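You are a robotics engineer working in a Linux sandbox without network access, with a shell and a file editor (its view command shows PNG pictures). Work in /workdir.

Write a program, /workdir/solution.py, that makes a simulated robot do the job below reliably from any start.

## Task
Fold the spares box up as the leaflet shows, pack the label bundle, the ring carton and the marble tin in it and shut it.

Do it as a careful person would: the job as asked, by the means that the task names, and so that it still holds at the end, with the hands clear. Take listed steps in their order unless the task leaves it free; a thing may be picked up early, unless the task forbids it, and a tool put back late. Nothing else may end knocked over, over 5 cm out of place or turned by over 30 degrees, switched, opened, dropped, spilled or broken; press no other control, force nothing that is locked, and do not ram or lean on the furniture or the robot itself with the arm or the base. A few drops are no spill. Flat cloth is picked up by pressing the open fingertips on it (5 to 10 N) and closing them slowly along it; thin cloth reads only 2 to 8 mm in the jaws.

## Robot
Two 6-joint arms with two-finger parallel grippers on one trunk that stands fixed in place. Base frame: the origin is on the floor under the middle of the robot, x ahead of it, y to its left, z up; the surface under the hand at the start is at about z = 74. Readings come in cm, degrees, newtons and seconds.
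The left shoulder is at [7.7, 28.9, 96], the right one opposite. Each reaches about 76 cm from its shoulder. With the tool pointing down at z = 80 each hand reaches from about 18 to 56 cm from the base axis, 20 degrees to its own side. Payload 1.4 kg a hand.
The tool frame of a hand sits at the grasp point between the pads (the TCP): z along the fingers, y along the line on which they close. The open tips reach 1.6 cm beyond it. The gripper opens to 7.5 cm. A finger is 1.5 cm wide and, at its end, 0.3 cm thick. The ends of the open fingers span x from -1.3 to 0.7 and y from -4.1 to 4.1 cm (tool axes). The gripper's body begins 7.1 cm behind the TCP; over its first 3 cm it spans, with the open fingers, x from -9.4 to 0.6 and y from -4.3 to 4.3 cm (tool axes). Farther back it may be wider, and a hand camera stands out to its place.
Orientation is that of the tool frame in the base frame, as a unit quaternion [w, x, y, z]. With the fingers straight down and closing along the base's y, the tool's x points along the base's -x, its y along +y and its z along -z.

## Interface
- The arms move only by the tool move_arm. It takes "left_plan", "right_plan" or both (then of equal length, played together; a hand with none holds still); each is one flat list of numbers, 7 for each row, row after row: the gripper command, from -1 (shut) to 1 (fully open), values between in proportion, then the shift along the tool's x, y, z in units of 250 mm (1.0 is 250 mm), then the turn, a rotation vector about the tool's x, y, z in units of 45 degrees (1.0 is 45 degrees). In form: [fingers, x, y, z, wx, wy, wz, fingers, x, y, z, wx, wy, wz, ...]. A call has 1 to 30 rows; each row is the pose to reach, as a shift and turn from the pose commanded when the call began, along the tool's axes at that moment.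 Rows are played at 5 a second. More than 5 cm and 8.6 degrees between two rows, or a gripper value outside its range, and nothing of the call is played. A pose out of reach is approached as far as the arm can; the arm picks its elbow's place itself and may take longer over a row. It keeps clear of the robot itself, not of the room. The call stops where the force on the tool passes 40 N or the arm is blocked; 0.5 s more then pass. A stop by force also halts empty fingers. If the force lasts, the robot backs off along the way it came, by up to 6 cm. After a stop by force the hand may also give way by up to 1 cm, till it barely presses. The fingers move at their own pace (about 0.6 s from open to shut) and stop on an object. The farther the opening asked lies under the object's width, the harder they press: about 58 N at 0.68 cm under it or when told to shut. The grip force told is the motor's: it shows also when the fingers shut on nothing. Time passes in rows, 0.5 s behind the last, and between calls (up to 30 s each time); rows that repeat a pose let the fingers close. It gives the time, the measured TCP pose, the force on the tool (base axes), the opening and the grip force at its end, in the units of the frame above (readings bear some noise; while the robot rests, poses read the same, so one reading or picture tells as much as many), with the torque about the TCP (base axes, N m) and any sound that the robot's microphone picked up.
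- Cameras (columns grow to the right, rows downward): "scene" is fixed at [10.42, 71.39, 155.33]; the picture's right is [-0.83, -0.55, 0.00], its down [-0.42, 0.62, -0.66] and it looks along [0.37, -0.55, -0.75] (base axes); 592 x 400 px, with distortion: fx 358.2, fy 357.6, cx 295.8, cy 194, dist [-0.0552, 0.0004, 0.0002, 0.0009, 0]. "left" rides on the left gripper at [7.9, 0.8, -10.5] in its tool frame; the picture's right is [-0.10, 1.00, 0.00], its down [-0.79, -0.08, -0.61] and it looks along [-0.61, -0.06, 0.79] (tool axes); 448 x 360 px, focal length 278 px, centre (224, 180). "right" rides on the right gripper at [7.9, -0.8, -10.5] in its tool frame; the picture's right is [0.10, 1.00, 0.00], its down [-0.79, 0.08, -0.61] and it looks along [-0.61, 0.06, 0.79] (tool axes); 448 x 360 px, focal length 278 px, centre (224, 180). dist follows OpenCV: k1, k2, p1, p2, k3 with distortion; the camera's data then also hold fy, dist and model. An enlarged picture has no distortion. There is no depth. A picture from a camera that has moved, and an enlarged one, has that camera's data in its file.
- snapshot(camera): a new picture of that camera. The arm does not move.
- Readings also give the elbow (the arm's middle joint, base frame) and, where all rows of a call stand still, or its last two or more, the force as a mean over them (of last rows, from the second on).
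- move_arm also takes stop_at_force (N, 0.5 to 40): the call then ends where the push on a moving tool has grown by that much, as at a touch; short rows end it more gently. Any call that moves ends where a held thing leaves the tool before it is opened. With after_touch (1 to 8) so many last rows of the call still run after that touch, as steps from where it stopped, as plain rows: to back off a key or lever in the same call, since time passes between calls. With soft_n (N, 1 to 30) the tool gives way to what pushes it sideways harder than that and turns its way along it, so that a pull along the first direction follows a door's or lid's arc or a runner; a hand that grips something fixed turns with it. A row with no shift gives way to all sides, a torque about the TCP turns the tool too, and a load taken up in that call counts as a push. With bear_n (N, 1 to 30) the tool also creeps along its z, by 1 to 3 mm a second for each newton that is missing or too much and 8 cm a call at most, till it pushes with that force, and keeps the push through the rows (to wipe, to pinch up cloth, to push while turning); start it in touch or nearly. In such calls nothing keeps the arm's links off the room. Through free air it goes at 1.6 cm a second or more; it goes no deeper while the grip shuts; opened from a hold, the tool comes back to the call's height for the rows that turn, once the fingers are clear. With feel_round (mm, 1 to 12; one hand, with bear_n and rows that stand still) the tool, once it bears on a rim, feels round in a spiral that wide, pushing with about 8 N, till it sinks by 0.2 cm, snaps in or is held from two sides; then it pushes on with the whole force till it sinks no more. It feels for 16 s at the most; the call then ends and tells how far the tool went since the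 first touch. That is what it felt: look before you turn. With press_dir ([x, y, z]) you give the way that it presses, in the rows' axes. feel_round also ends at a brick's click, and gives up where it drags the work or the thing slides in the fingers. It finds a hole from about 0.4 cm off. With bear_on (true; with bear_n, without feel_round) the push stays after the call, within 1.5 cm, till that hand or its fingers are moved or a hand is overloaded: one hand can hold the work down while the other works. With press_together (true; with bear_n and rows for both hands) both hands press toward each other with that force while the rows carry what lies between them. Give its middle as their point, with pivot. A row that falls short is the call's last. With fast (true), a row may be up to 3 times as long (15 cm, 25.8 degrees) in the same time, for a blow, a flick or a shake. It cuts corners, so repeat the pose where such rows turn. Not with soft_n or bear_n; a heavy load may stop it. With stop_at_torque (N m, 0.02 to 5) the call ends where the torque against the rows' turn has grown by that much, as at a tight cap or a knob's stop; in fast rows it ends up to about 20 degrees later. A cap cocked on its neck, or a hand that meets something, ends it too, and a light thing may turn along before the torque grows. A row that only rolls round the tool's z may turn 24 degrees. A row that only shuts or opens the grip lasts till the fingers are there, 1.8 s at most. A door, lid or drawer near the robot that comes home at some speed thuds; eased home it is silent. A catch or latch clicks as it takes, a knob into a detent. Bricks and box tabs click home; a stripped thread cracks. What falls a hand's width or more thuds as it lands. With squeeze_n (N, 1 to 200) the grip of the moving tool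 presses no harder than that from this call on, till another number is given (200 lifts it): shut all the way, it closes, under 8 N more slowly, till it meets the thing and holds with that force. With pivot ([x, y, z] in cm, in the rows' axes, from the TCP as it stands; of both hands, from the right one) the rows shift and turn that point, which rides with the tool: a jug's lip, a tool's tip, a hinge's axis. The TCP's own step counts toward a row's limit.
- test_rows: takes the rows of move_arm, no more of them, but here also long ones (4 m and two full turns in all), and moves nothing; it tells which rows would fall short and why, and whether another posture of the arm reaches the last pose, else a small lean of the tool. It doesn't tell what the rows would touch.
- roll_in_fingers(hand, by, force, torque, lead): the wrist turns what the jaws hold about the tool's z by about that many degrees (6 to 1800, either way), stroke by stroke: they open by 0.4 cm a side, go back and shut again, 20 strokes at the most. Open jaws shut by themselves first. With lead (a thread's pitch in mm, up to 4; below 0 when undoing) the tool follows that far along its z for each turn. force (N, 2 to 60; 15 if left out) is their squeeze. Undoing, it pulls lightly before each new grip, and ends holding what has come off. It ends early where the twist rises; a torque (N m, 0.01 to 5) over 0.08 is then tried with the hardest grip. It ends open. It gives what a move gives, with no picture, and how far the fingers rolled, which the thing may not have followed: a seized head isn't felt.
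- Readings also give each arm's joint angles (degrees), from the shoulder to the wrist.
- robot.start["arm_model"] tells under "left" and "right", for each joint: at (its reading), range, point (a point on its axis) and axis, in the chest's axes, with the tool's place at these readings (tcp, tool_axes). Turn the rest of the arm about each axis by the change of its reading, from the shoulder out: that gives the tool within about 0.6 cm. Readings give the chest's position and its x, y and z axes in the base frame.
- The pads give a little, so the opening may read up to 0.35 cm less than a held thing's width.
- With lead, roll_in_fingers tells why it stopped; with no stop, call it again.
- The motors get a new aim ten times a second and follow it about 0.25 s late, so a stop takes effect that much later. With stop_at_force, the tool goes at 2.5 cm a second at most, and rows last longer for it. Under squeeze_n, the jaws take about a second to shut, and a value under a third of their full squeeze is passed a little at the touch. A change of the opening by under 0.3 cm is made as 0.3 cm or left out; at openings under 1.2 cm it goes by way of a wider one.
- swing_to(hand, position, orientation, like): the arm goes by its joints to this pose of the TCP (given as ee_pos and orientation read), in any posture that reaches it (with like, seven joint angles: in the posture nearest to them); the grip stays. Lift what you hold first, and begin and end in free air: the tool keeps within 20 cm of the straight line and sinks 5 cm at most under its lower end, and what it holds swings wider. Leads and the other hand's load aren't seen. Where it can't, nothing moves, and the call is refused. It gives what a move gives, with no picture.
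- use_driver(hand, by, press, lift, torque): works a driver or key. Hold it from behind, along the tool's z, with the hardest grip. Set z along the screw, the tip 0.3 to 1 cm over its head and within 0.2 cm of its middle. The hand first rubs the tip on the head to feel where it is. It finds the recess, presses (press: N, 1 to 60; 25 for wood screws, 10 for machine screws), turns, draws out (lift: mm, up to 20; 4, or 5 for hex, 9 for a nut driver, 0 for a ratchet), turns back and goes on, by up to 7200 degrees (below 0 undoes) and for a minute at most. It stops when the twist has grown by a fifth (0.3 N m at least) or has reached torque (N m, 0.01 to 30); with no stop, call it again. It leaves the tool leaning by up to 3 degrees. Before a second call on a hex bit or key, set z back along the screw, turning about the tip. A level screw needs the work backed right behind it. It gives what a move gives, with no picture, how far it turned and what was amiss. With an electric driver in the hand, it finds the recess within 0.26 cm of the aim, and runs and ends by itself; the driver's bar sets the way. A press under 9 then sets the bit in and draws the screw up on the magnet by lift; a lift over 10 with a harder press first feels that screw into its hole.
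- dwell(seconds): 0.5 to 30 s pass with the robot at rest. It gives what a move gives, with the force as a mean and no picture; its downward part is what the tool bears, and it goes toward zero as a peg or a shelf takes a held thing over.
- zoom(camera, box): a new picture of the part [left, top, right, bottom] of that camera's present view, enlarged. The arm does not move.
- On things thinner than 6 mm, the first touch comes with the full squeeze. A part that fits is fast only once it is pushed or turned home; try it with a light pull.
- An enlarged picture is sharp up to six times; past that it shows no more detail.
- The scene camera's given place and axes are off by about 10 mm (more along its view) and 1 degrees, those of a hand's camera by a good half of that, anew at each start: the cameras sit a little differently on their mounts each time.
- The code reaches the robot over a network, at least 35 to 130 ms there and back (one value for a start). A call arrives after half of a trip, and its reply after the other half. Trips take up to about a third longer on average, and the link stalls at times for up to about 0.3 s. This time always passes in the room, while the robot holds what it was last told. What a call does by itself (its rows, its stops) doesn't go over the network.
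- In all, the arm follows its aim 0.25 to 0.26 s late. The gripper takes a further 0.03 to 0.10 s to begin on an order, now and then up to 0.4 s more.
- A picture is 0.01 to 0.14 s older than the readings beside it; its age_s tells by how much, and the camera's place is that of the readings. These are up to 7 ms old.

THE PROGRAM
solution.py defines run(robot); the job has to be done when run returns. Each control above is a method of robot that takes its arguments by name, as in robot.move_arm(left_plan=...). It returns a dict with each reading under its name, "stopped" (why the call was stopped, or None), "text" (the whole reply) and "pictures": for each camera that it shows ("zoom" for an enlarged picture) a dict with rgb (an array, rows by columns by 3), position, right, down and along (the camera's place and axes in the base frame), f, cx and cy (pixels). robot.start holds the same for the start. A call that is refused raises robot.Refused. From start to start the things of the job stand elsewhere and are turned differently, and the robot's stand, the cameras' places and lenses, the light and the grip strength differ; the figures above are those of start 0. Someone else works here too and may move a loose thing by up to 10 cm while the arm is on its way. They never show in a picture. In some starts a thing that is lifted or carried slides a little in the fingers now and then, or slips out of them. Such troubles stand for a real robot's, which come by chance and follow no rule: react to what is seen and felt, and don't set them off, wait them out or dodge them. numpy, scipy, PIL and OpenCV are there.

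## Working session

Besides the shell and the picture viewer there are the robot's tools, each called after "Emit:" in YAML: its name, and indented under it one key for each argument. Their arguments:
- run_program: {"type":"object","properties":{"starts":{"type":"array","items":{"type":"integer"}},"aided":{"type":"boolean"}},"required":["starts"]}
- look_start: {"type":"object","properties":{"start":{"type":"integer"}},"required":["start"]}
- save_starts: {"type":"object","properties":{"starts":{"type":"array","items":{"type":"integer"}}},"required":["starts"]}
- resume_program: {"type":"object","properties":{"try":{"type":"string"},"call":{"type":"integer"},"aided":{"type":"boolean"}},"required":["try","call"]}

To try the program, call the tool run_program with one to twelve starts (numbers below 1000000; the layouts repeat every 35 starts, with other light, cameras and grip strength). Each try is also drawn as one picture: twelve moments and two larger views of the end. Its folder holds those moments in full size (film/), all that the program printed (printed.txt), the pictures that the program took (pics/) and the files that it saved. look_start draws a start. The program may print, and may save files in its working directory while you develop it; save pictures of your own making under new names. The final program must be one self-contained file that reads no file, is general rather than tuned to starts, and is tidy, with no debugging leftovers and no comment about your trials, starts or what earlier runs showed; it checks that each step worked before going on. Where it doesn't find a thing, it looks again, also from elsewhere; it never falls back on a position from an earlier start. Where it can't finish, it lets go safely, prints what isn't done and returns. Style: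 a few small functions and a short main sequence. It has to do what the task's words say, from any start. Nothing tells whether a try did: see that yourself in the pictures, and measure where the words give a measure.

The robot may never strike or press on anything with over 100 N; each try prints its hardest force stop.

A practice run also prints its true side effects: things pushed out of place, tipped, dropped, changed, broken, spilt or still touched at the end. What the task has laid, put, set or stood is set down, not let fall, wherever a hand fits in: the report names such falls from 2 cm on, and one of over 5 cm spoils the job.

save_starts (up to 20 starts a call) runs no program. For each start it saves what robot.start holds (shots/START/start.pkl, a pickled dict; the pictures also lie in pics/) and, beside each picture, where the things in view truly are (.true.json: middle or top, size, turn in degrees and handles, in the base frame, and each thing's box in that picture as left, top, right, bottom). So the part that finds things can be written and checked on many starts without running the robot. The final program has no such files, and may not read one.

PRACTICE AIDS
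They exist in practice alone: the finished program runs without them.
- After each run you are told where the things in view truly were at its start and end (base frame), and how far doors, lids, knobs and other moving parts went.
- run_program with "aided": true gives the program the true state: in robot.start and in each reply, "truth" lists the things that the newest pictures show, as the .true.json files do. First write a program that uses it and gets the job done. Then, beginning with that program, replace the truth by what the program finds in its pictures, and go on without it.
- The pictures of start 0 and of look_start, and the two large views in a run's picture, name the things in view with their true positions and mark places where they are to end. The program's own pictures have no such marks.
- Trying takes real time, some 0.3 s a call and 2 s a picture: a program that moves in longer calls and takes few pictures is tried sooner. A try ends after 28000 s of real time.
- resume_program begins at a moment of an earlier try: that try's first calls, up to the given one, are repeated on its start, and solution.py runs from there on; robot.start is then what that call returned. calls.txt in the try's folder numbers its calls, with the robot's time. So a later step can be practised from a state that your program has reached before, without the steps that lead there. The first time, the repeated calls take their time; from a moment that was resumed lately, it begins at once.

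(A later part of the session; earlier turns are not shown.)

```bash
cd /workdir; cat parts/1_geo.py parts/3_ctl.py parts/5_fold.py
```

```text
"""Fold the spares box as its leaflet shows, pack the three things in it and shut it.

Lengths are in cm, angles in degrees, forces in N. The box frame has its origin under the middle
of the box's floor, x across the box and y toward the lid.
"""
from collections import namedtuple

import cv2
import numpy as np
from scipy.optimize import least_squares
from scipy.spatial.transform import Rotation

TABLE = 74.0
UP = np.array([0.0, 0.0, 1.0])


class Stuck(Exception):
    """A step of the job could not be done."""


# ---------------------------------------------------------------- frames

def turn(vector):
    """The rotation matrix of a rotation vector."""
    return Rotation.from_rotvec(np.radians(vector)).as_matrix()


def turned(matrix):
    """The rotation vector of a rotation matrix."""
    return np.degrees(Rotation.from_matrix(matrix).as_rotvec())


def heading(angle):
    return np.array([np.cos(np.radians(angle)), np.sin(np.radians(angle)), 0.0])


def bearing(vector):
    return np.degrees(np.arctan2(vector[1], vector[0]))


def wrap(angle):
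    return (angle + 180) % 360 - 180


class Frame:
    """A rigid motion; call it to map points."""

    def __init__(self, R=np.eye(3), t=(0, 0, 0)):
        self.R, self.t = np.asarray(R, float), np.asarray(t, float)

    def __call__(self, *point):
        return np.asarray(point[0] if len(point) == 1 else point, float) @ self.R.T + self.t

    def __matmul__(self, other):
        return Frame(self.R @ other.R, self(other.t))

    @property
    def inv(self):
        return Frame(self.R.T, -self.R.T @ self.t)

    @property
    def yaw(self):
        return bearing(self.R[:, 0])

    def toward(self, other, share):
        return Frame(self.R @ turn(share * turned(self.R.T @ other.R)), self.t + share * (other.t - self.t))


def on_table(x, y, yaw):
    return Frame(turn(yaw * UP), (x, y, TABLE))


def pointing(roll, lean=0.0, toward=0.0):
    """Fingers down with the tool's x along the bearing roll, their tips then swung toward a bearing."""
    return turn(lean * heading(toward - 90)) @ turn(roll * UP) @ np.diag([1.0, -1.0, -1.0])


# ---------------------------------------------------------------- the arms' geometry

SHOULDER = {"left": np.array([6.0, 30.0, 96.0]), "right": np.array([6.0, -30.0, 96.0])}
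UPPER_ARM, FOREARM, WRIST, CRANK = 26.4, 25.22, 7.39, 13.76
HAND = np.array([4.43, 0.0, 16.63])
LOWEST = np.array([-140, -88, 22, -88, -88, -118])
HIGHEST = np.array([140, 118, 175, 88, 88, 118])
HAND_CORNERS = np.array([(x, s * y, z) for s in (-1, 1) for x, y, z in (
    (0.6, 4, 1.6), (0.6, 6.2, -4), (-9.2, 6.2, -4), (-9.2, 6.2, -7), (0.6, 6.2, -7), (9.5, 2, -10.5))])
CHEST = (16.6, 88)


def joints_for(side, tool):
    """The joint angles that give a tool frame; a place out of reach gives a straight arm."""
    wrist = tool(-HAND) - SHOULDER[side]
    swing = bearing(wrist)
    out, along = heading(swing), tool.R[:, 2]
    pitch = np.arctan2(along @ out, along[2]) % (2 * np.pi)
    r, z = wrist @ out - 2.0 - WRIST * np.sin(pitch), wrist[2] - WRIST * np.cos(pitch)
    elbow = np.arccos(np.clip((r * r + z * z - UPPER_ARM ** 2 - FOREARM ** 2) / (2 * UPPER_ARM * FOREARM), -1, 1))
    lift = np.arctan2(r, z) - np.arctan2(FOREARM * np.sin(elbow), UPPER_ARM + FOREARM * np.cos(elbow))
    normal = out * np.cos(pitch) - UP * np.sin(pitch)
    roll = np.arctan2(np.cross(normal, tool.R[:, 0]) @ along, normal @ tool.R[:, 0])
    tilt = np.arcsin(np.clip(along @ heading(swing + 90), -1, 1))
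    return np.degrees([0, lift, elbow, pitch - lift - elbow, tilt, roll]) + [swing, 0, CRANK, -CRANK, 0, 0]


def chain(side, joints):
    """The tool frame at these joint angles, each joint's axis and a point on it."""
    out, across = heading(joints[0]), heading(joints[0] + 90)
    pitch, (tilt, roll) = sum(joints[1:4]), np.radians(joints[4:])

    def way(angle):
        return out * np.sin(np.radians(angle)) + UP * np.cos(np.radians(angle))

    links = [SHOULDER[side], 2.0 * out, UPPER_ARM * way(joints[1]), FOREARM * way(joints[1] + joints[2] - CRANK),
             WRIST * way(pitch), np.zeros(3)]
    points, normal = np.cumsum(links, axis=0), way(pitch + 90)
    z = way(pitch) * np.cos(tilt) + across * np.sin(tilt)
    x = normal * np.cos(roll) + np.cross(z, normal) * np.sin(roll)
    R = np.column_stack([x, np.cross(z, x), z])
    return Frame(R, points[-1] + R @ HAND), np.array([UP, across, across, across, -normal, z]), points


def leeway(side, tool):
    """How far the joints stay from their limits at this tool frame."""
    joints = joints_for(side, tool)
    return min(np.min(joints - LOWEST), np.min(HIGHEST - joints))


def clear_of_chest(tool):
    """The tool frame, moved forward as far as the robot needs to keep the hand off its chest."""
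    corners = tool(HAND_CORNERS)
    return Frame(t=(np.max(CHEST[0] - corners[corners[:, 2] < CHEST[1], 0], initial=0), 0, 0)) @ tool


# ---------------------------------------------------------------- moving the arms

OPEN = 7.5
TIP = 1.6
STIFFNESS = np.array([80.0, 80.0, 80.0, 12.0, 10.0, 10.0])
FLAW_SPREAD = np.array([2, 2, 2, 3.5, 3, 3] + [0.7] * 3 + [0.6] * 3 + [1.2, 1.2, 0.5, 0.4])
Way = namedtuple("Way", "tool width push step")


def way(point, R, width=OPEN, finger=0, push=(0, 0, 0), step=2.5):
    """A waypoint with a fingertip (finger -1 or 1 along the tool's y; 0 for their middle) at a point.

    There the hand is to push with the given force; it gets there in rows of step cm.
    """
    return Way(Frame(R, point - R @ (0, finger * width / 2, TIP)), width, np.asarray(push, float), step)


def pose_in(reply, side):
    w, x, y, z = reply[side + "_orientation"]
    return Frame(Rotation.from_quat([x, y, z, w]).as_matrix(), reply[side + "_ee_pos"])


def outreach(joints):
    return (UPPER_ARM * np.sin(np.radians(joints[1])) + FOREARM * np.sin(np.radians(joints[1] + joints[2] - CRANK))) / 40


def bent(joints, flaws):
    """How far the true joint angles lie from their readings."""
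    return flaws[:6] + np.eye(6)[1] * (0.9 + flaws[15]) * outreach(joints)


def true_tool(side, joints, flaws):
    return Frame(t=flaws[12:15]) @ chain(side, joints + bent(joints, flaws))[0]


class Arm:
    """One arm: its readings, its commanded pose and the flaws that set the true hand apart from the readings.

    The flaws are six joint offsets, the camera's shift and turn on its mount, the arm's shift and its sag.
    """

    def __init__(self, side, start):
        self.side, self.flaws, self.slack = side, np.zeros(len(FLAW_SPREAD)), np.zeros(6)
        self.mount = pose_in(start, side).inv @ stated_camera(start["pictures"][side])
        self.read(start)
        self.restart()

    def read(self, reply):
        self.joints = joints_for(self.side, pose_in(reply, self.side))
        self.width, self.force = reply[self.side + "_gripper_width"], np.array(reply[self.side + "_force"])

    def restart(self):
        """Take the present pose as the commanded one."""
        self.command = chain(self.side, self.joints)[0]
        self.goal = Way(self.tool, self.width, np.zeros(3), 1.0)

    @property
    def tool(self):
        return true_tool(self.side, self.joints, self.flaws)

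    @property
    def camera(self):
        return self.tool @ nudged(self.mount, self.flaws[6:12])

    def tip(self, finger=0):
        return self.tool(0, finger * self.width / 2, TIP)

    def counts(self, route):
        """The number of rows for each leg of a route."""
        legs = [(start.tool.inv @ goal.tool, goal.step) for start, goal in zip([self.goal, *route], route)]
        return [int(max(np.linalg.norm(leg.t), np.linalg.norm(turned(leg.R)) / 2.7) / step) + 1 for leg, step in legs]

    def rows(self, route, counts):
        """Commanded poses that lead along the route, with the joints' friction and give allowed for."""
        rows, reached = [(self.command, self.goal.width)], self.joints
        for goal, count in zip(route, counts):
            start, self.goal = self.goal, goal
            for share in np.arange(1, count + 1) / count:
                joints = joints_for(self.side, Frame(t=-self.flaws[12:15]) @ start.tool.toward(goal.tool, share))
                joints -= bent(joints, self.flaws)
                self.slack, reached = np.clip(self.slack + (joints - reached) / 0.2, -1, 1), joints
                tool, axes, points = chain(self.side, joints)
                torques = np.cross(axes, tool(0, 0, TIP) - points) @ (start.push + share * (goal.push - start.push)) / 100
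                friction = np.array([0.25, 0.3 + 1.1 * outreach(joints), 0.75, 0.8, 0.8, 0.9])
                aim = joints + self.slack * friction + np.degrees(torques / STIFFNESS)
                aim, last = clear_of_chest(chain(self.side, np.clip(aim, LOWEST + 1, HIGHEST - 1))[0]), rows[-1][0]
                parts = int(max(np.linalg.norm(aim.t - last.t) / 4.9, np.linalg.norm(turned(last.R.T @ aim.R)) / 8.5)) + 1
                rows += [(last.toward(aim, k / parts), start.width + share * (goal.width - start.width))
                         for k in range(1, parts + 1)]
        return rows[1:]

    def plan(self, rows):
        numbers = []
        for pose, width in rows:
            step = self.command.inv @ pose
            numbers += [np.clip(2 * width / OPEN - 1, -1, 1), *step.t / 25, *turned(step.R) / 45]
        self.command = rows[-1][0]
        return [float(number) for number in numbers]


class Bench:
    """The robot, with what is known of the box: its place and its hinge angles."""

    def __init__(self, robot):
        self.robot, self.box, self.angles = robot, None, {}
        self.left, self.right = Arm("left", robot.start), Arm("right", robot.start)

    def take(self, reply):
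        for arm in (self.left, self.right):
            arm.read(reply)
        return reply

    def move(self, arm, *route, **options):
        self.move_both({arm: route}, **options)

    def move_both(self, routes, in_step=False, **options):
        counts = {arm: arm.counts(route) for arm, route in routes.items()}
        rows = {arm: arm.rows(route, np.max(list(counts.values()), 0) if in_step else counts[arm])
                for arm, route in routes.items()}
        count = max(map(len, rows.values()))
        for first in range(0, count, 30):
            plans = {arm.side + "_plan": arm.plan((own + own[-1:] * count)[first:min(first + 30, count)])
                     for arm, own in rows.items()}
            reply = self.take(self.robot.move_arm(**plans, **options))
            if reply["stopped"] or "short by" in reply["text"]:
                for arm in routes:
                    arm.restart()
                raise Stuck(reply["stopped"] or "a pose was out of reach")

    def wait(self, seconds):
        return self.take(self.robot.dwell(seconds=seconds))

    def picture(self, camera):
        return self.robot.snapshot(camera=camera)["pictures"][camera]


# ---------------------------------------------------------------- folding

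def hinge_frame(bench, name, along):
    """A frame on the table under a flat panel's hinge: x away from the panel, y along the hinge."""
    panel = PANELS[name]
    axis = np.array([*panel.axis, 0.0])
    return bench.box @ Frame(np.column_stack([np.cross(axis, UP), axis, UP]), (*panel.hinge, 0) + along * axis)


def aside(bench, arm, goal):
    """A waypoint like goal, but on the arm's own side of the box, out of the other hand's way."""
    x, y, z = goal.tool.t
    y = max(y, bench.box.t[1] + 14) if arm.side == "left" else min(y, bench.box.t[1] - 17)
    return Way(Frame(goal.tool.R, (np.clip(x, 30, 44), y, max(z, TABLE + 11))), goal.width, np.zeros(3), 3)


def come_in(bench, arm, *route, **options):
    bench.move(arm, aside(bench, arm, route[0]), *route, **options)


def let_go(bench, arm, height=7.5, leave=True):
    """Ease the push, take the hand straight up to a height over the table, and then aside."""
    here, goal = arm.tool, arm.goal
    above = Way(Frame(t=max(0, TABLE + height - arm.tip()[2]) * UP) @ here, goal.width, np.zeros(3), 1.5)
    easing = [Way(here, goal.width, goal.push * share, 1) for share in (0.6, 0.3, 0) if goal.push.any()]
    bench.move(arm, *easing, above, *[aside(bench, arm, above)] * leave)


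def hold_down(bench, arm, spot, roll, force, width=5.0, lean=0, toward=None, brace=(0, 0)):
    """Press the card to the table at a spot (box frame) with the fingertips, and stay so."""
    point, roll = bench.box(*spot, CARD), bench.box.yaw + roll
    R = reaching(arm, point, roll, roll + 180 if toward is None else bench.box.yaw + toward, lean)
    come_in(bench, arm, way(point + 9 * UP, R, width), way(point + 2 * UP, R, width), way(point, R, width, push=-3 * UP, step=0.7),
            *[way(point, R, width, push=bench.box.R @ (*brace, -force) * share) for share in (0.5, 0.75, 1, 1)])


class Lever:
    """The rear finger of an open hand at work on a panel, placed by its distance from the hinge and its height."""

    def __init__(self, bench, arm, hinge, length, roll, effort):
        self.bench, self.arm, self.hinge, self.length, self.effort = bench, arm, hinge, length, effort
        self.R, self.finger = hinge.R @ pointing(roll, 8), -np.sign(roll)

    def at(self, u, z, forward=0, up=0, step=1.0, width=OPEN):
        return way(self.hinge(u, 0, z), self.R, width, self.finger, self.hinge.R @ (forward, 0, up), step)

    def tip(self):
        return self.hinge.inv(self.arm.tip(self.finger))[::2]

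    def move(self, *route):
        self.bench.move(self.arm, *route)

    def pry(self):
        """Lift the flat panel by the friction of the pad on its edge; gives the last angle at which it held."""
        at, length, lift, angle = self.at, self.length, self.effort, 0
        self.move(at(-1.1 - length, 1.3), *[at(-1.1 - length, 0, 0, -3, 0.5)] * 2)
        floor, press = (self.tip()[1], -3) if self.tip()[1] > -0.5 else (-0.8, 0)
        grip = 2.5 + 2.5 * self.effort
        self.move(at(0.2 - length, floor, 6, press, 0.5), *[at(0.2 - length, floor, max(grip, 10), press)] * 2)
        u, z = self.tip()
        shift = u + length

        def on_edge(angle):
            c, s, up = np.cos(np.radians(angle)), np.sin(np.radians(angle)), np.interp(angle, (0, 2, 12), (-1.5, 1, lift))
            return at(shift - length * c, z + length * s, grip * c + up * s, up * c - 0.7 * grip * s)

        for stage in ((0, 1, 2, 3, 4.5, 6, 8, 10, 12, 13.5, 15, 16.5, 18), (19.5, 21, 23, 25, 27, 29), (31, 34, 37, 40, 42)):
            self.move(*map(on_edge, stage))
            u, rise = self.tip() - (0, z)
            if np.hypot(u - shift, rise) < length - 1.1:
                self.move(at(u - 1, 4.5))
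                break
            angle = np.degrees(np.arcsin(np.clip(rise / length, 0, 0.9)))
            shift, lift = u + length * np.cos(np.radians(angle)), lift + np.clip(0.15 * (stage[-1] - angle), -1, 1)
        self.hinge = self.hinge @ Frame(t=(np.clip(shift - 0.3, -1.5, 1.5), 0, 0))
        self.move(at(-1.2 - length, 2.5))
        return angle

    def behind(self, angle, force, step=0.8):
        """The waypoint at which the finger, from behind the panel, holds it at this angle."""
        c, s, late = np.cos(np.radians(angle)), np.sin(np.radians(angle)), np.clip((angle - 45) / 40, 0, 1)
        edge = np.array([-self.length * c, max(self.length * s - 1.3, 0.1)])
        face = (self.length - 1.1) * np.array([-c, s]) + (-0.15 * s, CARD / 2 - 0.15 * c)
        along = np.interp(angle, (25, 60), (5, 0))
        return self.at(*(edge + late * (face - edge)), force * s + along * c, force * c - along * s / 2, step,
                       OPEN + late * (3 - OPEN))

    def angle(self):
        u, z = self.tip()
        return np.degrees(np.arctan2(z - CARD / 2, -u))

    def fold(self, end, seconds):
        """Fold the flat panel to the angle end, hold it there, and let it spring back."""
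        come_in(self.bench, self.arm, self.at(2 - self.length, 8, step=2.5, width=3), self.at(1 - self.length, 3.5, step=2, width=5))
        for attempt in range(3):
            if self.pry() > 24:
                break
        force, done = 1.6 * self.effort, 88
        self.move(self.at(-0.9 - self.length, 0.1), *[self.behind(angle, force * min(1, angle / 60))
                                                     for angle in (12, 15, 19, 24, 30, 37, 45, 52, 60, 67, 74, 81, 88, 88)])
        for goal in (*np.linspace(done, end, 4)[1:], end):
            force += np.clip(0.2 * (done - self.angle()), -2, 2.5)
            self.move(*[self.behind(angle, force) for angle in (*np.linspace(done, goal, 4)[1:], goal)])
            done = goal
        self.bench.wait(seconds)
        self.move(*[self.behind(angle, 0.5 * force * (angle - 85) / (end - 85), 1.2) for angle in np.linspace(end, 85, 6)])
        let_go(self.bench, self.arm)


def fold_side(bench, s):
    if s < 0:
        hold_down(bench, bench.left, (6, 0), 260, 18, 0, 28, 255, (-5, 0))
        Lever(bench, bench.right, hinge_frame(bench, ("side", s), -4.5), 5.3, -90, 3.2).fold(155, 3)
        let_go(bench, bench.left)
    else:
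        hold_down(bench, bench.right, (-4.5, 1), 275, 18, 0, 30, 50, (3, 0))
        Lever(bench, bench.left, hinge_frame(bench, ("side", s), -3), 5.3, 90, 3.2).fold(155, 3)
        let_go(bench, bench.right)


SHUT_FINGERS = np.array([(x, y * half, -h) for h, back, half in ((0, -0.7, 0.25), (2.2, -2.9, 0.65))
                         for x in (0.6, back) for y in (-1, 1)])


def fold_ear(bench, s, e, end):
    """Sweep a standing ear round its hinge with the shut fingers, well past square, as it springs back."""
    arm = bench.right if e < 0 else bench.left
    roll = 265 if e > 0 else 250 if s < 0 else 125
    R = reaching(arm, bench.box(s * 9, e * 7, 6), bench.box.yaw + roll)

    def at(angle, z=3.1, gap=0.0, step=0.8):
        c, n = np.cos(np.radians(angle)), np.sin(np.radians(angle))
        along, ahead = bench.box.R @ (-s * n, e * c, 0), bench.box.R @ (-s * c, -e * n, 0)
        offsets = SHUT_FINGERS @ R.T
        touch = offsets[np.argmax(offsets @ ahead)] * (1, 1, 0)
        point = bench.box(s * 10.15, e * 7.57, z) + 3.8 * along - (touch @ ahead + CARD / 2 + gap) * ahead
        return way(point, R, 0, 0, ahead * (gap == 0), step)

    come_in(bench, arm, at(0, 8, 1.2, 2.5), at(0, gap=1.2, step=1.5), *map(at, np.linspace(0, end, 14)), at(end))
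    bench.wait(1)
    bench.move(arm, *[at(angle, gap=0.1, step=1.2) for angle in np.linspace(end, 85, 5)], at(85, 8, 0.4, 1.5))


def fold_ears(bench):
    hold_down(bench, bench.left, (0, 18), 180, 8)
    for s in (-1, 1):
        fold_ear(bench, s, -1, 148)
    let_go(bench, bench.right)
    let_go(bench, bench.left)
    hold_down(bench, bench.right, (0, -15), 230, 8, 0)
    for s in (-1, 1):
        fold_ear(bench, s, 1, 158)
    let_go(bench, bench.left)
    let_go(bench, bench.right)


def roll_front(bench):
    """Raise the front wall and roll the inner wall over the ears between the two fingers, till the tabs click."""
    arm, hinge = bench.right, hinge_frame(bench, "front", 3)

    def at(u, z, lean, width, forward=0, up=0, step=0.7):
        R = hinge.R @ turn((0, -lean, 0)) @ pointing(90, 10, -90)
        return way(hinge(u, 0, z), R, width, 1, hinge.R @ (forward, 0, up), step)

    def raised(angle):
        c, s = np.cos(np.radians(angle)), np.sin(np.radians(angle))
        return at(3 * s - 6.2 * c, 6.1 * s + 3 * c + 0.1, np.interp(angle, (0, 45), (12, 25)),
                  np.interp(angle, (60, 90), (6, 3.8)), 4 * c, -4 * s)

    come_in(bench, arm, at(-9.5, 8, 12, 6, step=2.5), at(-9.5, 3.1, 12, 6, step=1.5), at(-6.8, 3.1, 12, 6))
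    bench.move(arm, *map(raised, range(0, 46, 9)))
    bench.move(arm, *map(raised, range(54, 91, 9)))
    bench.move(arm, at(3.2, 4.8, 14, 3.6, 0, -5), at(3.0, 3.3, 4, 3.3, 0, -5))
    bench.move(arm, at(2.4, 2.0, 0, 2.6, 0, -3), at(1.7, 1.6, 0, 1.9, 0, -1))
    bench.move(arm, *[at(0.45, 1.6, 0, 0)] * 8, squeeze_n=20)
    bench.move(arm, *[at(1.6, 1.6, 0, 2.5)] * 3)


def fold_front(bench):
    hold_down(bench, bench.left, (2, 3.5), 180, 12, 0, 30, 270)
    hinge = Frame(t=bench.box.R @ (0, 0.3, 0)) @ hinge_frame(bench, "inner", 0)
    Lever(bench, bench.right, hinge, 5.5, 90, 3.5).fold(155, 2)
```

```bash
cd /workdir; cat parts/2_vis.py parts/4_cal.py
```

```text
# ---------------------------------------------------------------- the box's shape

CARD = 0.27
Panel = namedtuple("Panel", "parent hinge axis corners")


def both(corners):
    """Complete the corners of a panel that is symmetric about the box's middle line."""
    return corners + [(-x, y) for x, y in reversed(corners)]


def box_panels():
    """The blank's panels in flat box coordinates, each after its parent; -1 is the near side."""
    panels = {
        "floor": Panel(None, (0, 0), (1, 0), both([(10.15, -7.9), (10.15, 7.9)])),
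        "front": Panel("floor", (0, -7.9), (-1, 0), both([(10.2, -13.23), (10.2, -7.9)])),
        "top": Panel("front", (0, -13.23), (-1, 0), both([(9.95, -13.92), (9.95, -13.23)])),
        "inner": Panel("top", (0, -13.92), (-1, 0), both(
            [(3.9, -19.1), (4.1, -19.4), (7.1, -19.4), (7.3, -19.1), (9.7, -19.1), (9.93, -13.92)])),
        "back": Panel("floor", (0, 7.9), (1, 0), both([(10.1, 7.9), (10.1, 13.19)])),
        "lid": Panel("back", (0, 13.19), (1, 0), both([(9.7, 13.19), (9.7, 27.92)])),
        "flap": Panel("lid", (0, 27.92), (1, 0), both([(9.3, 27.92), (8.3, 32.35)])),
    }
    ear = [(10.4, 7.57), (15.3, 7.57), (15.3, 11.5), (14.3, 13.45), (10.4, 13.45)]
    wing = [(9.7, 13.7), (11.3, 14.6), (12.8, 16.3), (14.15, 18.6), (14.15, 25.4), (9.7, 27.2)]
    for s in (-1, 1):
        side = [(10.15, -7.57), (15.45, -7.57), (15.45, 7.57), (10.15, 7.57)]
        panels["side", s] = Panel("floor", (s * 10.15, 0), (0, -s), [(s * x, y) for x, y in side][::s])
        panels["wing", s] = Panel("lid", (s * 9.7, 0), (0, -s), [(s * x, y) for x, y in wing][::s])
        for e in (-1, 1):
            panels["ear", s, e] = Panel(("side", s), (0, e * 7.57), (e, 0), [(s * x, e * y) for x, y in ear][::s * e])
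    return panels


PANELS = box_panels()


def folded(angles):
    """For each panel, the frame that takes its flat coordinates to where these hinge angles put it."""
    frames = {None: Frame()}
    for name, panel in PANELS.items():
        R, pivot = turn(angles.get(name, 0) * np.array([*panel.axis, 0.0])), np.array([*panel.hinge, CARD / 2])
        frames[name] = frames[panel.parent] @ Frame(R, pivot - R @ pivot)
    return frames


def within(points, corners, margin=0.0):
    """Which flat points lie in a panel, taken as convex and grown by a margin."""
    hull = cv2.convexHull(np.float32(corners))[:, 0]
    sides = np.roll(hull, -1, axis=0) - hull
    outward = np.c_[sides[:, 1], -sides[:, 0]] / np.linalg.norm(sides, axis=1)[:, None]
    return np.all(points[:, :2] @ outward.T - (hull * outward).sum(1) < margin, axis=1)


def cut_edges(step=0.5):
    """Points along the blank's cut edges: their panels' numbers, flat places and outward normals."""
    found = []
    for number, (name, panel) in enumerate(PANELS.items()):
        corners = np.array(panel.corners)
        for a, b in zip(corners, np.roll(corners, -1, axis=0)):
            length = np.linalg.norm(b - a)
            count, normal = round(length / step), np.array([b[1] - a[1], a[0] - b[0]]) / length
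            found += [(number, *(a + (b - a) * (k + 0.5) / count), 0, *normal, 0) for k in range(count if length > 0.5 else 0)]
    found = np.array(found)
    beyond = found[:, 1:4] + 0.05 * found[:, 4:]
    found = found[~np.any([within(beyond, panel.corners) & (found[:, 0] != number)
                           for number, panel in enumerate(PANELS.values())], axis=0)]
    return found[:, 0].astype(int), found[:, 1:4] + CARD / 2 * UP, found[:, 4:]


EDGE_PANEL, EDGE_POINT, EDGE_NORMAL = cut_edges()


def place_points(frames, owners, points):
    names = list(PANELS)
    R, t = np.array([frames[name].R for name in names]), np.array([frames[name].t for name in names])
    return np.einsum("nij,nj->ni", R[owners], points) + t[owners]


def first_panel(frames, eye, points, margin=0.0):
    """For rays from the eye through points: the nearest panel met (-1 for none) and where (1 is at the point)."""
    nearest, depth = np.full(len(points), -1), np.full(len(points), np.inf)
    for number, (name, panel) in enumerate(PANELS.items()):
        start, rays = frames[name].inv(eye), (points - eye) @ frames[name].R
        share = (CARD / 2 - start[2]) / np.where(abs(rays[:, 2]) < 1e-6, 1e-6, rays[:, 2])
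        met = (share > 0) & (share < depth) & within(start + share[:, None] * rays, panel.corners, margin)
        nearest[met], depth[met] = number, share[met]
    return nearest, depth


# ---------------------------------------------------------------- pictures

def stated_camera(picture):
    return Frame(np.column_stack([picture["right"], picture["down"], picture["along"]]), picture["position"])


def pixels(picture, points):
    """Where points, given in the camera's frame, show in its picture."""
    x, y = (points[..., k] / np.maximum(points[..., 2], 0.1) for k in (0, 1))
    if "dist" in picture:
        k1, k2, p1, p2, k3 = picture["dist"]
        r = np.minimum(x * x + y * y, 2)
        gain = 1 + r * (k1 + r * (k2 + r * k3))
        x, y = x * gain + 2 * p1 * x * y + p2 * (r + 2 * x * x), y * gain + p1 * (r + 2 * y * y) + 2 * p2 * x * y
    return np.stack([picture["f"] * x + picture["cx"], picture.get("fy", picture["f"]) * y + picture["cy"]], -1)


def sample(image, at, border=cv2.BORDER_CONSTANT):
    at = at.astype(np.float32)
    return cv2.remap(image, at[..., 0], at[..., 1], cv2.INTER_LINEAR, borderMode=border)


def shades(picture):
    """The picture's log brightness, and where it is brown as card and table are, not grey as the robot is."""
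    rgb = cv2.GaussianBlur(picture["rgb"].astype(np.float32), (0, 0), 0.8) + 4
    brown = (rgb[..., 0] - rgb[..., 2]) / (rgb[..., 0] + rgb[..., 2]) > 0.13
    return np.log(rgb[..., 0] + rgb[..., 1]), cv2.erode(brown.astype(np.float32), np.ones((3, 3)))


def slopes(light, brown, blur, floor):
    """The direction in which the brightness grows, weakened where it hardly changes."""
    slope = np.dstack(np.gradient(cv2.GaussianBlur(light, (0, 0), blur)))
    return (slope * (brown / (np.linalg.norm(slope, axis=-1) + floor))[..., None]).astype(np.float32)


def rim(frames, eye):
    """The cut edges that the eye sees against the table: their panels, flat points and flat outward normals."""
    eyes = np.array([frames[name].inv(eye) for name in PANELS])[EDGE_PANEL] - EDGE_POINT
    facing = np.sign(eyes[:, 2]) * np.where((eyes * EDGE_NORMAL).sum(1) > 0, -1, 1)
    points = EDGE_POINT + np.outer(facing, UP) * CARD / 2
    free = first_panel(frames, eye, place_points(frames, EDGE_PANEL, EDGE_POINT + 0.45 * EDGE_NORMAL))[0] < 0
    return EDGE_PANEL[free], points[free], EDGE_NORMAL[free]


def search_blank(picture, camera):
    """The place of the flat blank that fits the picture best, and how well (0 to 1)."""
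    scale, half = 1.5, 57
    x, y = np.meshgrid(np.arange(-10, 100, 1 / scale), np.arange(-45, 75, 1 / scale), indexing="ij")
    at = pixels(picture, camera.inv(np.dstack([x, y, np.full_like(x, TABLE)])))
    light, brown = shades(picture)
    slope = slopes(sample(light, at, cv2.BORDER_REPLICATE), sample(brown, at), 0.8, 0.06)
    _, points, normals = rim(folded({}), 100 * UP)
    found = []
    for yaw in range(-180, 180, 3):
        stencil, R = np.zeros((2 * half + 1, 2 * half + 1, 2), np.float32), turn(yaw * UP)
        cells = np.round(points @ R.T * scale).astype(int) + half
        np.add.at(stencil, (cells[:, 0], cells[:, 1]), -(normals @ R.T)[:, :2])
        score = sum(cv2.filter2D(slope[..., k], -1, stencil[..., k], borderType=cv2.BORDER_CONSTANT) for k in (0, 1))
        found.append((score.max() / len(points), x.flat[score.argmax()], y.flat[score.argmax()], yaw))
    score, *place = max(found)
    return on_table(*place), score


def nudged(frame, change):
    return Frame(turn(change[3:6]) @ frame.R, frame.t + change[:3])


def in_picture(picture, camera, frames, edges):
    """Pixels of edge points and the outward normals there."""
    owners, points, normals = edges
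    at, on, out = (pixels(picture, camera.inv(place_points(frames, owners, points + 0.1 * shift)))
                   for shift in (0, np.cross(UP, normals), normals))
    across = (on - at)[:, ::-1] * (1, -1)
    across /= np.linalg.norm(across, axis=1, keepdims=True) + 1e-9
    return at, across * np.sign(((out - at) * across).sum(1))[:, None]


def edge_offsets(light, brown, at, across, reach):
    """How far along each normal the picture falls from bright to dark, and where it clearly does."""
    steps = np.arange(-reach - 2, reach + 2.1, 0.5)
    lines = at[:, None] + steps[:, None] * across[:, None]
    values, usable, steps = sample(light, lines), sample(brown, lines) > 0.9, steps[2:-2]
    fall = np.where(usable[:, :-4] & usable[:, 4:], values[:, :-4] - values[:, 4:], 0)
    best = (fall * (1 - 0.5 * (steps / (reach + 1)) ** 2))[:, 1:-1].argmax(1) + 1
    a, b, c = (fall[np.arange(len(best)), best + k] for k in (-1, 0, 1))
    return steps[best] + 0.25 * np.clip((a - c) / np.minimum(a - 2 * b + c, -1e-6), -2, 2), (b > 0.07) & (a > 0) & (c > 0)


def aim_camera(picture, camera, sweep=10):
    """Turn a roughly known camera (box frame) till the flat blank's outline lies on the picture's edges."""
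    slope = slopes(*shades(picture), 3, 0.02)[..., ::-1].copy()
    frames = folded({})
    edges = [part[::2] for part in rim(frames, camera.t)]
    swings = [(i, j) for i in range(-sweep, sweep + 1) for j in range(-sweep, sweep + 1)]
    found = []
    for twist in range(-8, 9, 2):
        R = camera.R @ turn([(i, j, twist) for i, j in swings])
        across = in_picture(picture, Frame(camera.R @ turn(twist * UP), camera.t), frames, edges)[1]
        score = -(sample(slope, pixels(picture, (edges[1] - camera.t) @ R)) * across).sum((1, 2))
        found.append((score.max(), R[score.argmax()]))
    return Frame(max(found, key=lambda item: item[0])[1], camera.t)


def fit_edges(picture, model, spread, reaches):
    """Fit the numbers that model turns into (camera in the box frame, panel frames) to the picture's edges.

    They are expected near zero, within spread. Gives them, their information matrix and the matched points' panels.
    """
    light, brown = shades(picture)
    x, prior = np.zeros(len(spread)), np.diag(1.0 / np.square(spread))
    for reach in reaches:
        camera, frames = model(x)
        edges = rim(frames, camera.t)
        at, across = in_picture(picture, camera, frames, edges)
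        offset, clear = edge_offsets(light, brown, at, across, reach)
        owners, points, target, across = edges[0][clear], edges[1][clear], ((at * across).sum(1) + offset)[clear], across[clear]

        def miss(x):
            camera, frames = model(x)
            return (pixels(picture, camera.inv(place_points(frames, owners, points))) * across).sum(1) - target

        error = miss(x)
        slope = np.array([(miss(x + 0.01 * step) - error) / 0.01 for step in np.eye(len(x))]).T
        change = np.zeros(len(x))
        for _ in range(5):
            weight = 0.25 / (1 + ((error + slope @ change) / (reach / 3)) ** 2) ** 2
            information = (slope.T * weight) @ slope
            change = -np.linalg.solve(information + prior, (slope.T * weight) @ error + prior @ x)
        x = x + change
    return x, information, owners[abs(miss(x)) < 1.5]


def fingertip_pixels(pictures):
    """Where the two open fingertips show: they stay grey while the brown ground behind them changes."""
    rgb = np.array([picture["rgb"] for picture in pictures], np.float32)
    tint = cv2.GaussianBlur(np.percentile(rgb[..., 0] - rgb[..., 2], 70, axis=0), (0, 0), 0.7)
    tips = []
    for columns in (slice(85, 205), slice(240, 360)):
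        part = tint[95:215, columns]
        grey = part < (np.median(part[:15]) + np.percentile(part, 3)) / 2.4
        labels = cv2.connectedComponents(grey.astype(np.uint8))[1]
        rows, cols = np.nonzero(labels == np.bincount(labels[-1][labels[-1] > 0]).argmax())
        tips.append((cols[rows < rows.min() + 5].mean() + columns.start, rows.min() + 95))
    return np.array(tips)


# ---------------------------------------------------------------- finding the blank and gauging the arms

FINGERTIPS = np.array([[0.55, -3.97, 1.4], [0.55, 3.97, 1.4]])
PARKED = {"left": (31, 39, 91), "right": (31, -34, 91)}
GAUGE_VIEWS = {
    "left": [(50, 22, 81, 165, 30, -100), (33, 32, 81, 140, 35, 110), (31, 35, 84, 100, 25, -40), (31, 7, 84, 85, 30, -70),
             (32, -2, 84, 125, 25, 40), (30, 15, 81, 200, 35, -140), (35, 18, 81, 245, 25, 60), (44, 35, 87, 270, 15, 110)],
    "right": [(49, -16, 88, 245, 25, 100), (42, 1, 82, 295, 25, 130), (30, -5, 80, 320, 35, 110), (29, -8, 83, 275, 25, 70),
              (36, -13, 83, 225, 25, 60), (34, 2, 82, 240, 30, 0), (40, 14, 80, 220, 30, 100), (31, 9, 85, 155, 10, 40)],
}


def park(bench, *arms):
    """Take the hands up and then back to their own sides."""
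    routes = {}
    for arm in arms:
        tool, place = arm.goal.tool, np.array(PARKED[arm.side])
        routes[arm] = [way(np.r_[tool(0, 0, TIP)[:2], max(tool.t[2], 86)], tool.R, arm.goal.width),
                       way(place, pointing(bearing(place - SHOULDER[arm.side]) + 180), step=3)]
    bench.move_both(routes)


def sight(bench, arm, picture, sweep):
    """Where the picture of the flat blank puts the arm's camera in the box frame, and how firmly; None if unclear."""
    rough, frames = aim_camera(picture, bench.box.inv @ arm.camera, sweep), folded({})
    x, information, matched = fit_edges(picture, lambda x: (nudged(rough, x), frames), [2] * 3 + [4] * 3, (14, 8, 5, 3, 3))
    if len(matched) < 60:
        return None
    doubt = np.linalg.inv(information + 1e-3 * np.eye(6)) + np.diag([0.08] * 3 + [0.15] * 3) ** 2
    return arm.joints, nudged(rough, x), np.linalg.cholesky(np.linalg.inv(doubt)).T


def solve_flaws(bench, arm, sights, pictures, box_spread):
    """Fit the arm's flaws and the box's place to these sights; gives the number of sights that agree."""
    tips = fingertip_pixels(pictures) if len(pictures) > 5 else None
    spread = np.r_[FLAW_SPREAD, box_spread * np.array([1, 1, 2])]

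    def box_at(x):
        return on_table(*(bench.box.t[:2] + x[16:18]), bench.box.yaw + x[18])

    def misses(x):
        mount, parts = nudged(arm.mount, x[6:12]), []
        for joints, seen, weight in sights:
            camera = box_at(x).inv @ true_tool(arm.side, joints, x) @ mount
            parts.append(weight @ np.r_[camera.t - seen.t, turned(camera.R @ seen.R.T)])
        if tips is not None:
            parts.append(1.5 * (pixels(pictures[0], mount.inv(FINGERTIPS)) - tips).ravel())
        return np.concatenate(parts + [x / spread])

    x = np.r_[arm.flaws, 0, 0, 0]
    for loss in ("soft_l1", "cauchy"):
        x = least_squares(misses, x, loss=loss, f_scale=1.5, x_scale=spread, ftol=1e-3).x
    agreeing = np.sum(np.abs(misses(x)[:6 * len(sights)]).reshape(-1, 6).max(1) < 4)
    arm.flaws, bench.box = x[:16], box_at(x)
    arm.goal = arm.goal._replace(tool=arm.tool)
    return agreeing


def gauge(bench, arm, box_spread):
    """Look at the flat blank from many sides to learn where the hand truly is."""
    sights, pictures = [], []
    for view in GAUGE_VIEWS[arm.side]:
        bench.move(arm, way(np.array(view[:3]), pointing(*view[3:])))
        pictures.append(bench.picture(arm.side))
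        seen = sight(bench, arm, pictures[-1], 10 if len(sights) < 3 else 5)
        if seen:
            sights.append(seen)
            agreeing = solve_flaws(bench, arm, sights, pictures, box_spread)
    if len(sights) < 5 or agreeing < 5:
        raise Stuck(f"the {arm.side} hand's camera doesn't make out the blank")


def reaching(arm, point, roll=None, toward=None, least=0, margin=22):
    """An orientation with the least lean at which the arm reaches the point in comfort."""
    outward = bearing(point - SHOULDER[arm.side])
    for lean in range(least, 50, 3):
        R = pointing(outward + 180 if roll is None else roll, lean, outward if toward is None else toward)
        if joints_for(arm.side, Frame(t=-arm.flaws[12:15]) @ way(point, R).tool)[2] > LOWEST[2] + margin:
            break
    return R


def view_blank(bench, arm, box_spread=2.5):
    """Look down on the flat blank; tells whether it lies about where expected."""
    point = bench.box(-3, 9, 17) if arm.side == "left" else bench.box(-3, -15, 15)
    point[0] = max(point[0], 31)
    bench.move(arm, way(point, reaching(arm, point, margin=35), step=3))
    picture = bench.picture(arm.side)
    seen = sight(bench, arm, picture, 10)
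    return seen is not None and solve_flaws(bench, arm, [seen], [picture], box_spread) == 1


def find_blank(bench):
    pictures = bench.robot.start["pictures"]
    for attempt in range(3):
        guesses = [search_blank(picture, stated_camera(picture)) for picture in pictures.values()]
        for bench.box, score in sorted(guesses, key=lambda guess: -guess[1]):
            if score > 0.3 and abs(bench.box.yaw) < 70 and view_blank(bench, bench.left):
                return
        bench.move(bench.left, way(np.array([34 + 5 * attempt, 26 - 12 * attempt, 96]), pointing(180)))
        pictures = {camera: bench.picture(camera) for camera in ("scene", "left")}
    raise Stuck("the box's blank wasn't found")


def slide(bench, spots, target, press=7):
    """Slide the card to a new place under the shut fingers, which press on spots of it (box frame)."""
    places = [bench.box.toward(target, share) for share in np.linspace(0, 1, 6)]

    def at(arm, box, height, push=(0, 0, 0), step=1.0):
        return way(box(*spots[arm], height), reaching(arm, box(*spots[arm], 4)), 0, 0, push, step)

    bench.move_both({arm: [at(arm, places[0], 8, step=3), at(arm, places[0], 2, step=2), at(arm, places[0], 0, -4 * UP, 0.7)]
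                     for arm in spots})
    routes = {}
    for arm, spot in spots.items():
        level, shift = arm.tip()[2] - TABLE, target(*spot, 0) - bench.box(*spot, 0)
        push = press * (0.6 * shift / max(np.linalg.norm(shift), 1.0) - UP)
        routes[arm] = [at(arm, places[0], level, -press * UP)] + [at(arm, box, level, push) for box in places + places[-1:] * 2]
    bench.move_both(routes, in_step=True)
    bench.move_both({arm: [Way(arm.tool, 0, -2 * UP, 1), Way(Frame(t=4 * UP) @ arm.tool, 0, np.zeros(3), 1.5)] for arm in spots})
    bench.box = target


def lay_out(bench, target):
    """Bring the flat blank to where both hands can work on it."""
    for attempt in range(4):
        if np.linalg.norm((bench.box.t - target.t) * (1, 0.5, 0)) < 0.8 and abs(bench.box.yaw - target.yaw) < 2.5:
            return
        if attempt == 0:
            park(bench, bench.left)
            view_blank(bench, bench.right, 0.1)
        slide(bench, {arm: (np.clip(1.2 * (32 - bench.box(0, y, 0)[0]), 0, 7.5), y)
                      for arm, y in ((bench.left, 18), (bench.right, -16.3))}, target)
        park(bench, bench.right)
        if not view_blank(bench, bench.left):
            raise Stuck("the blank was lost from sight")
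```

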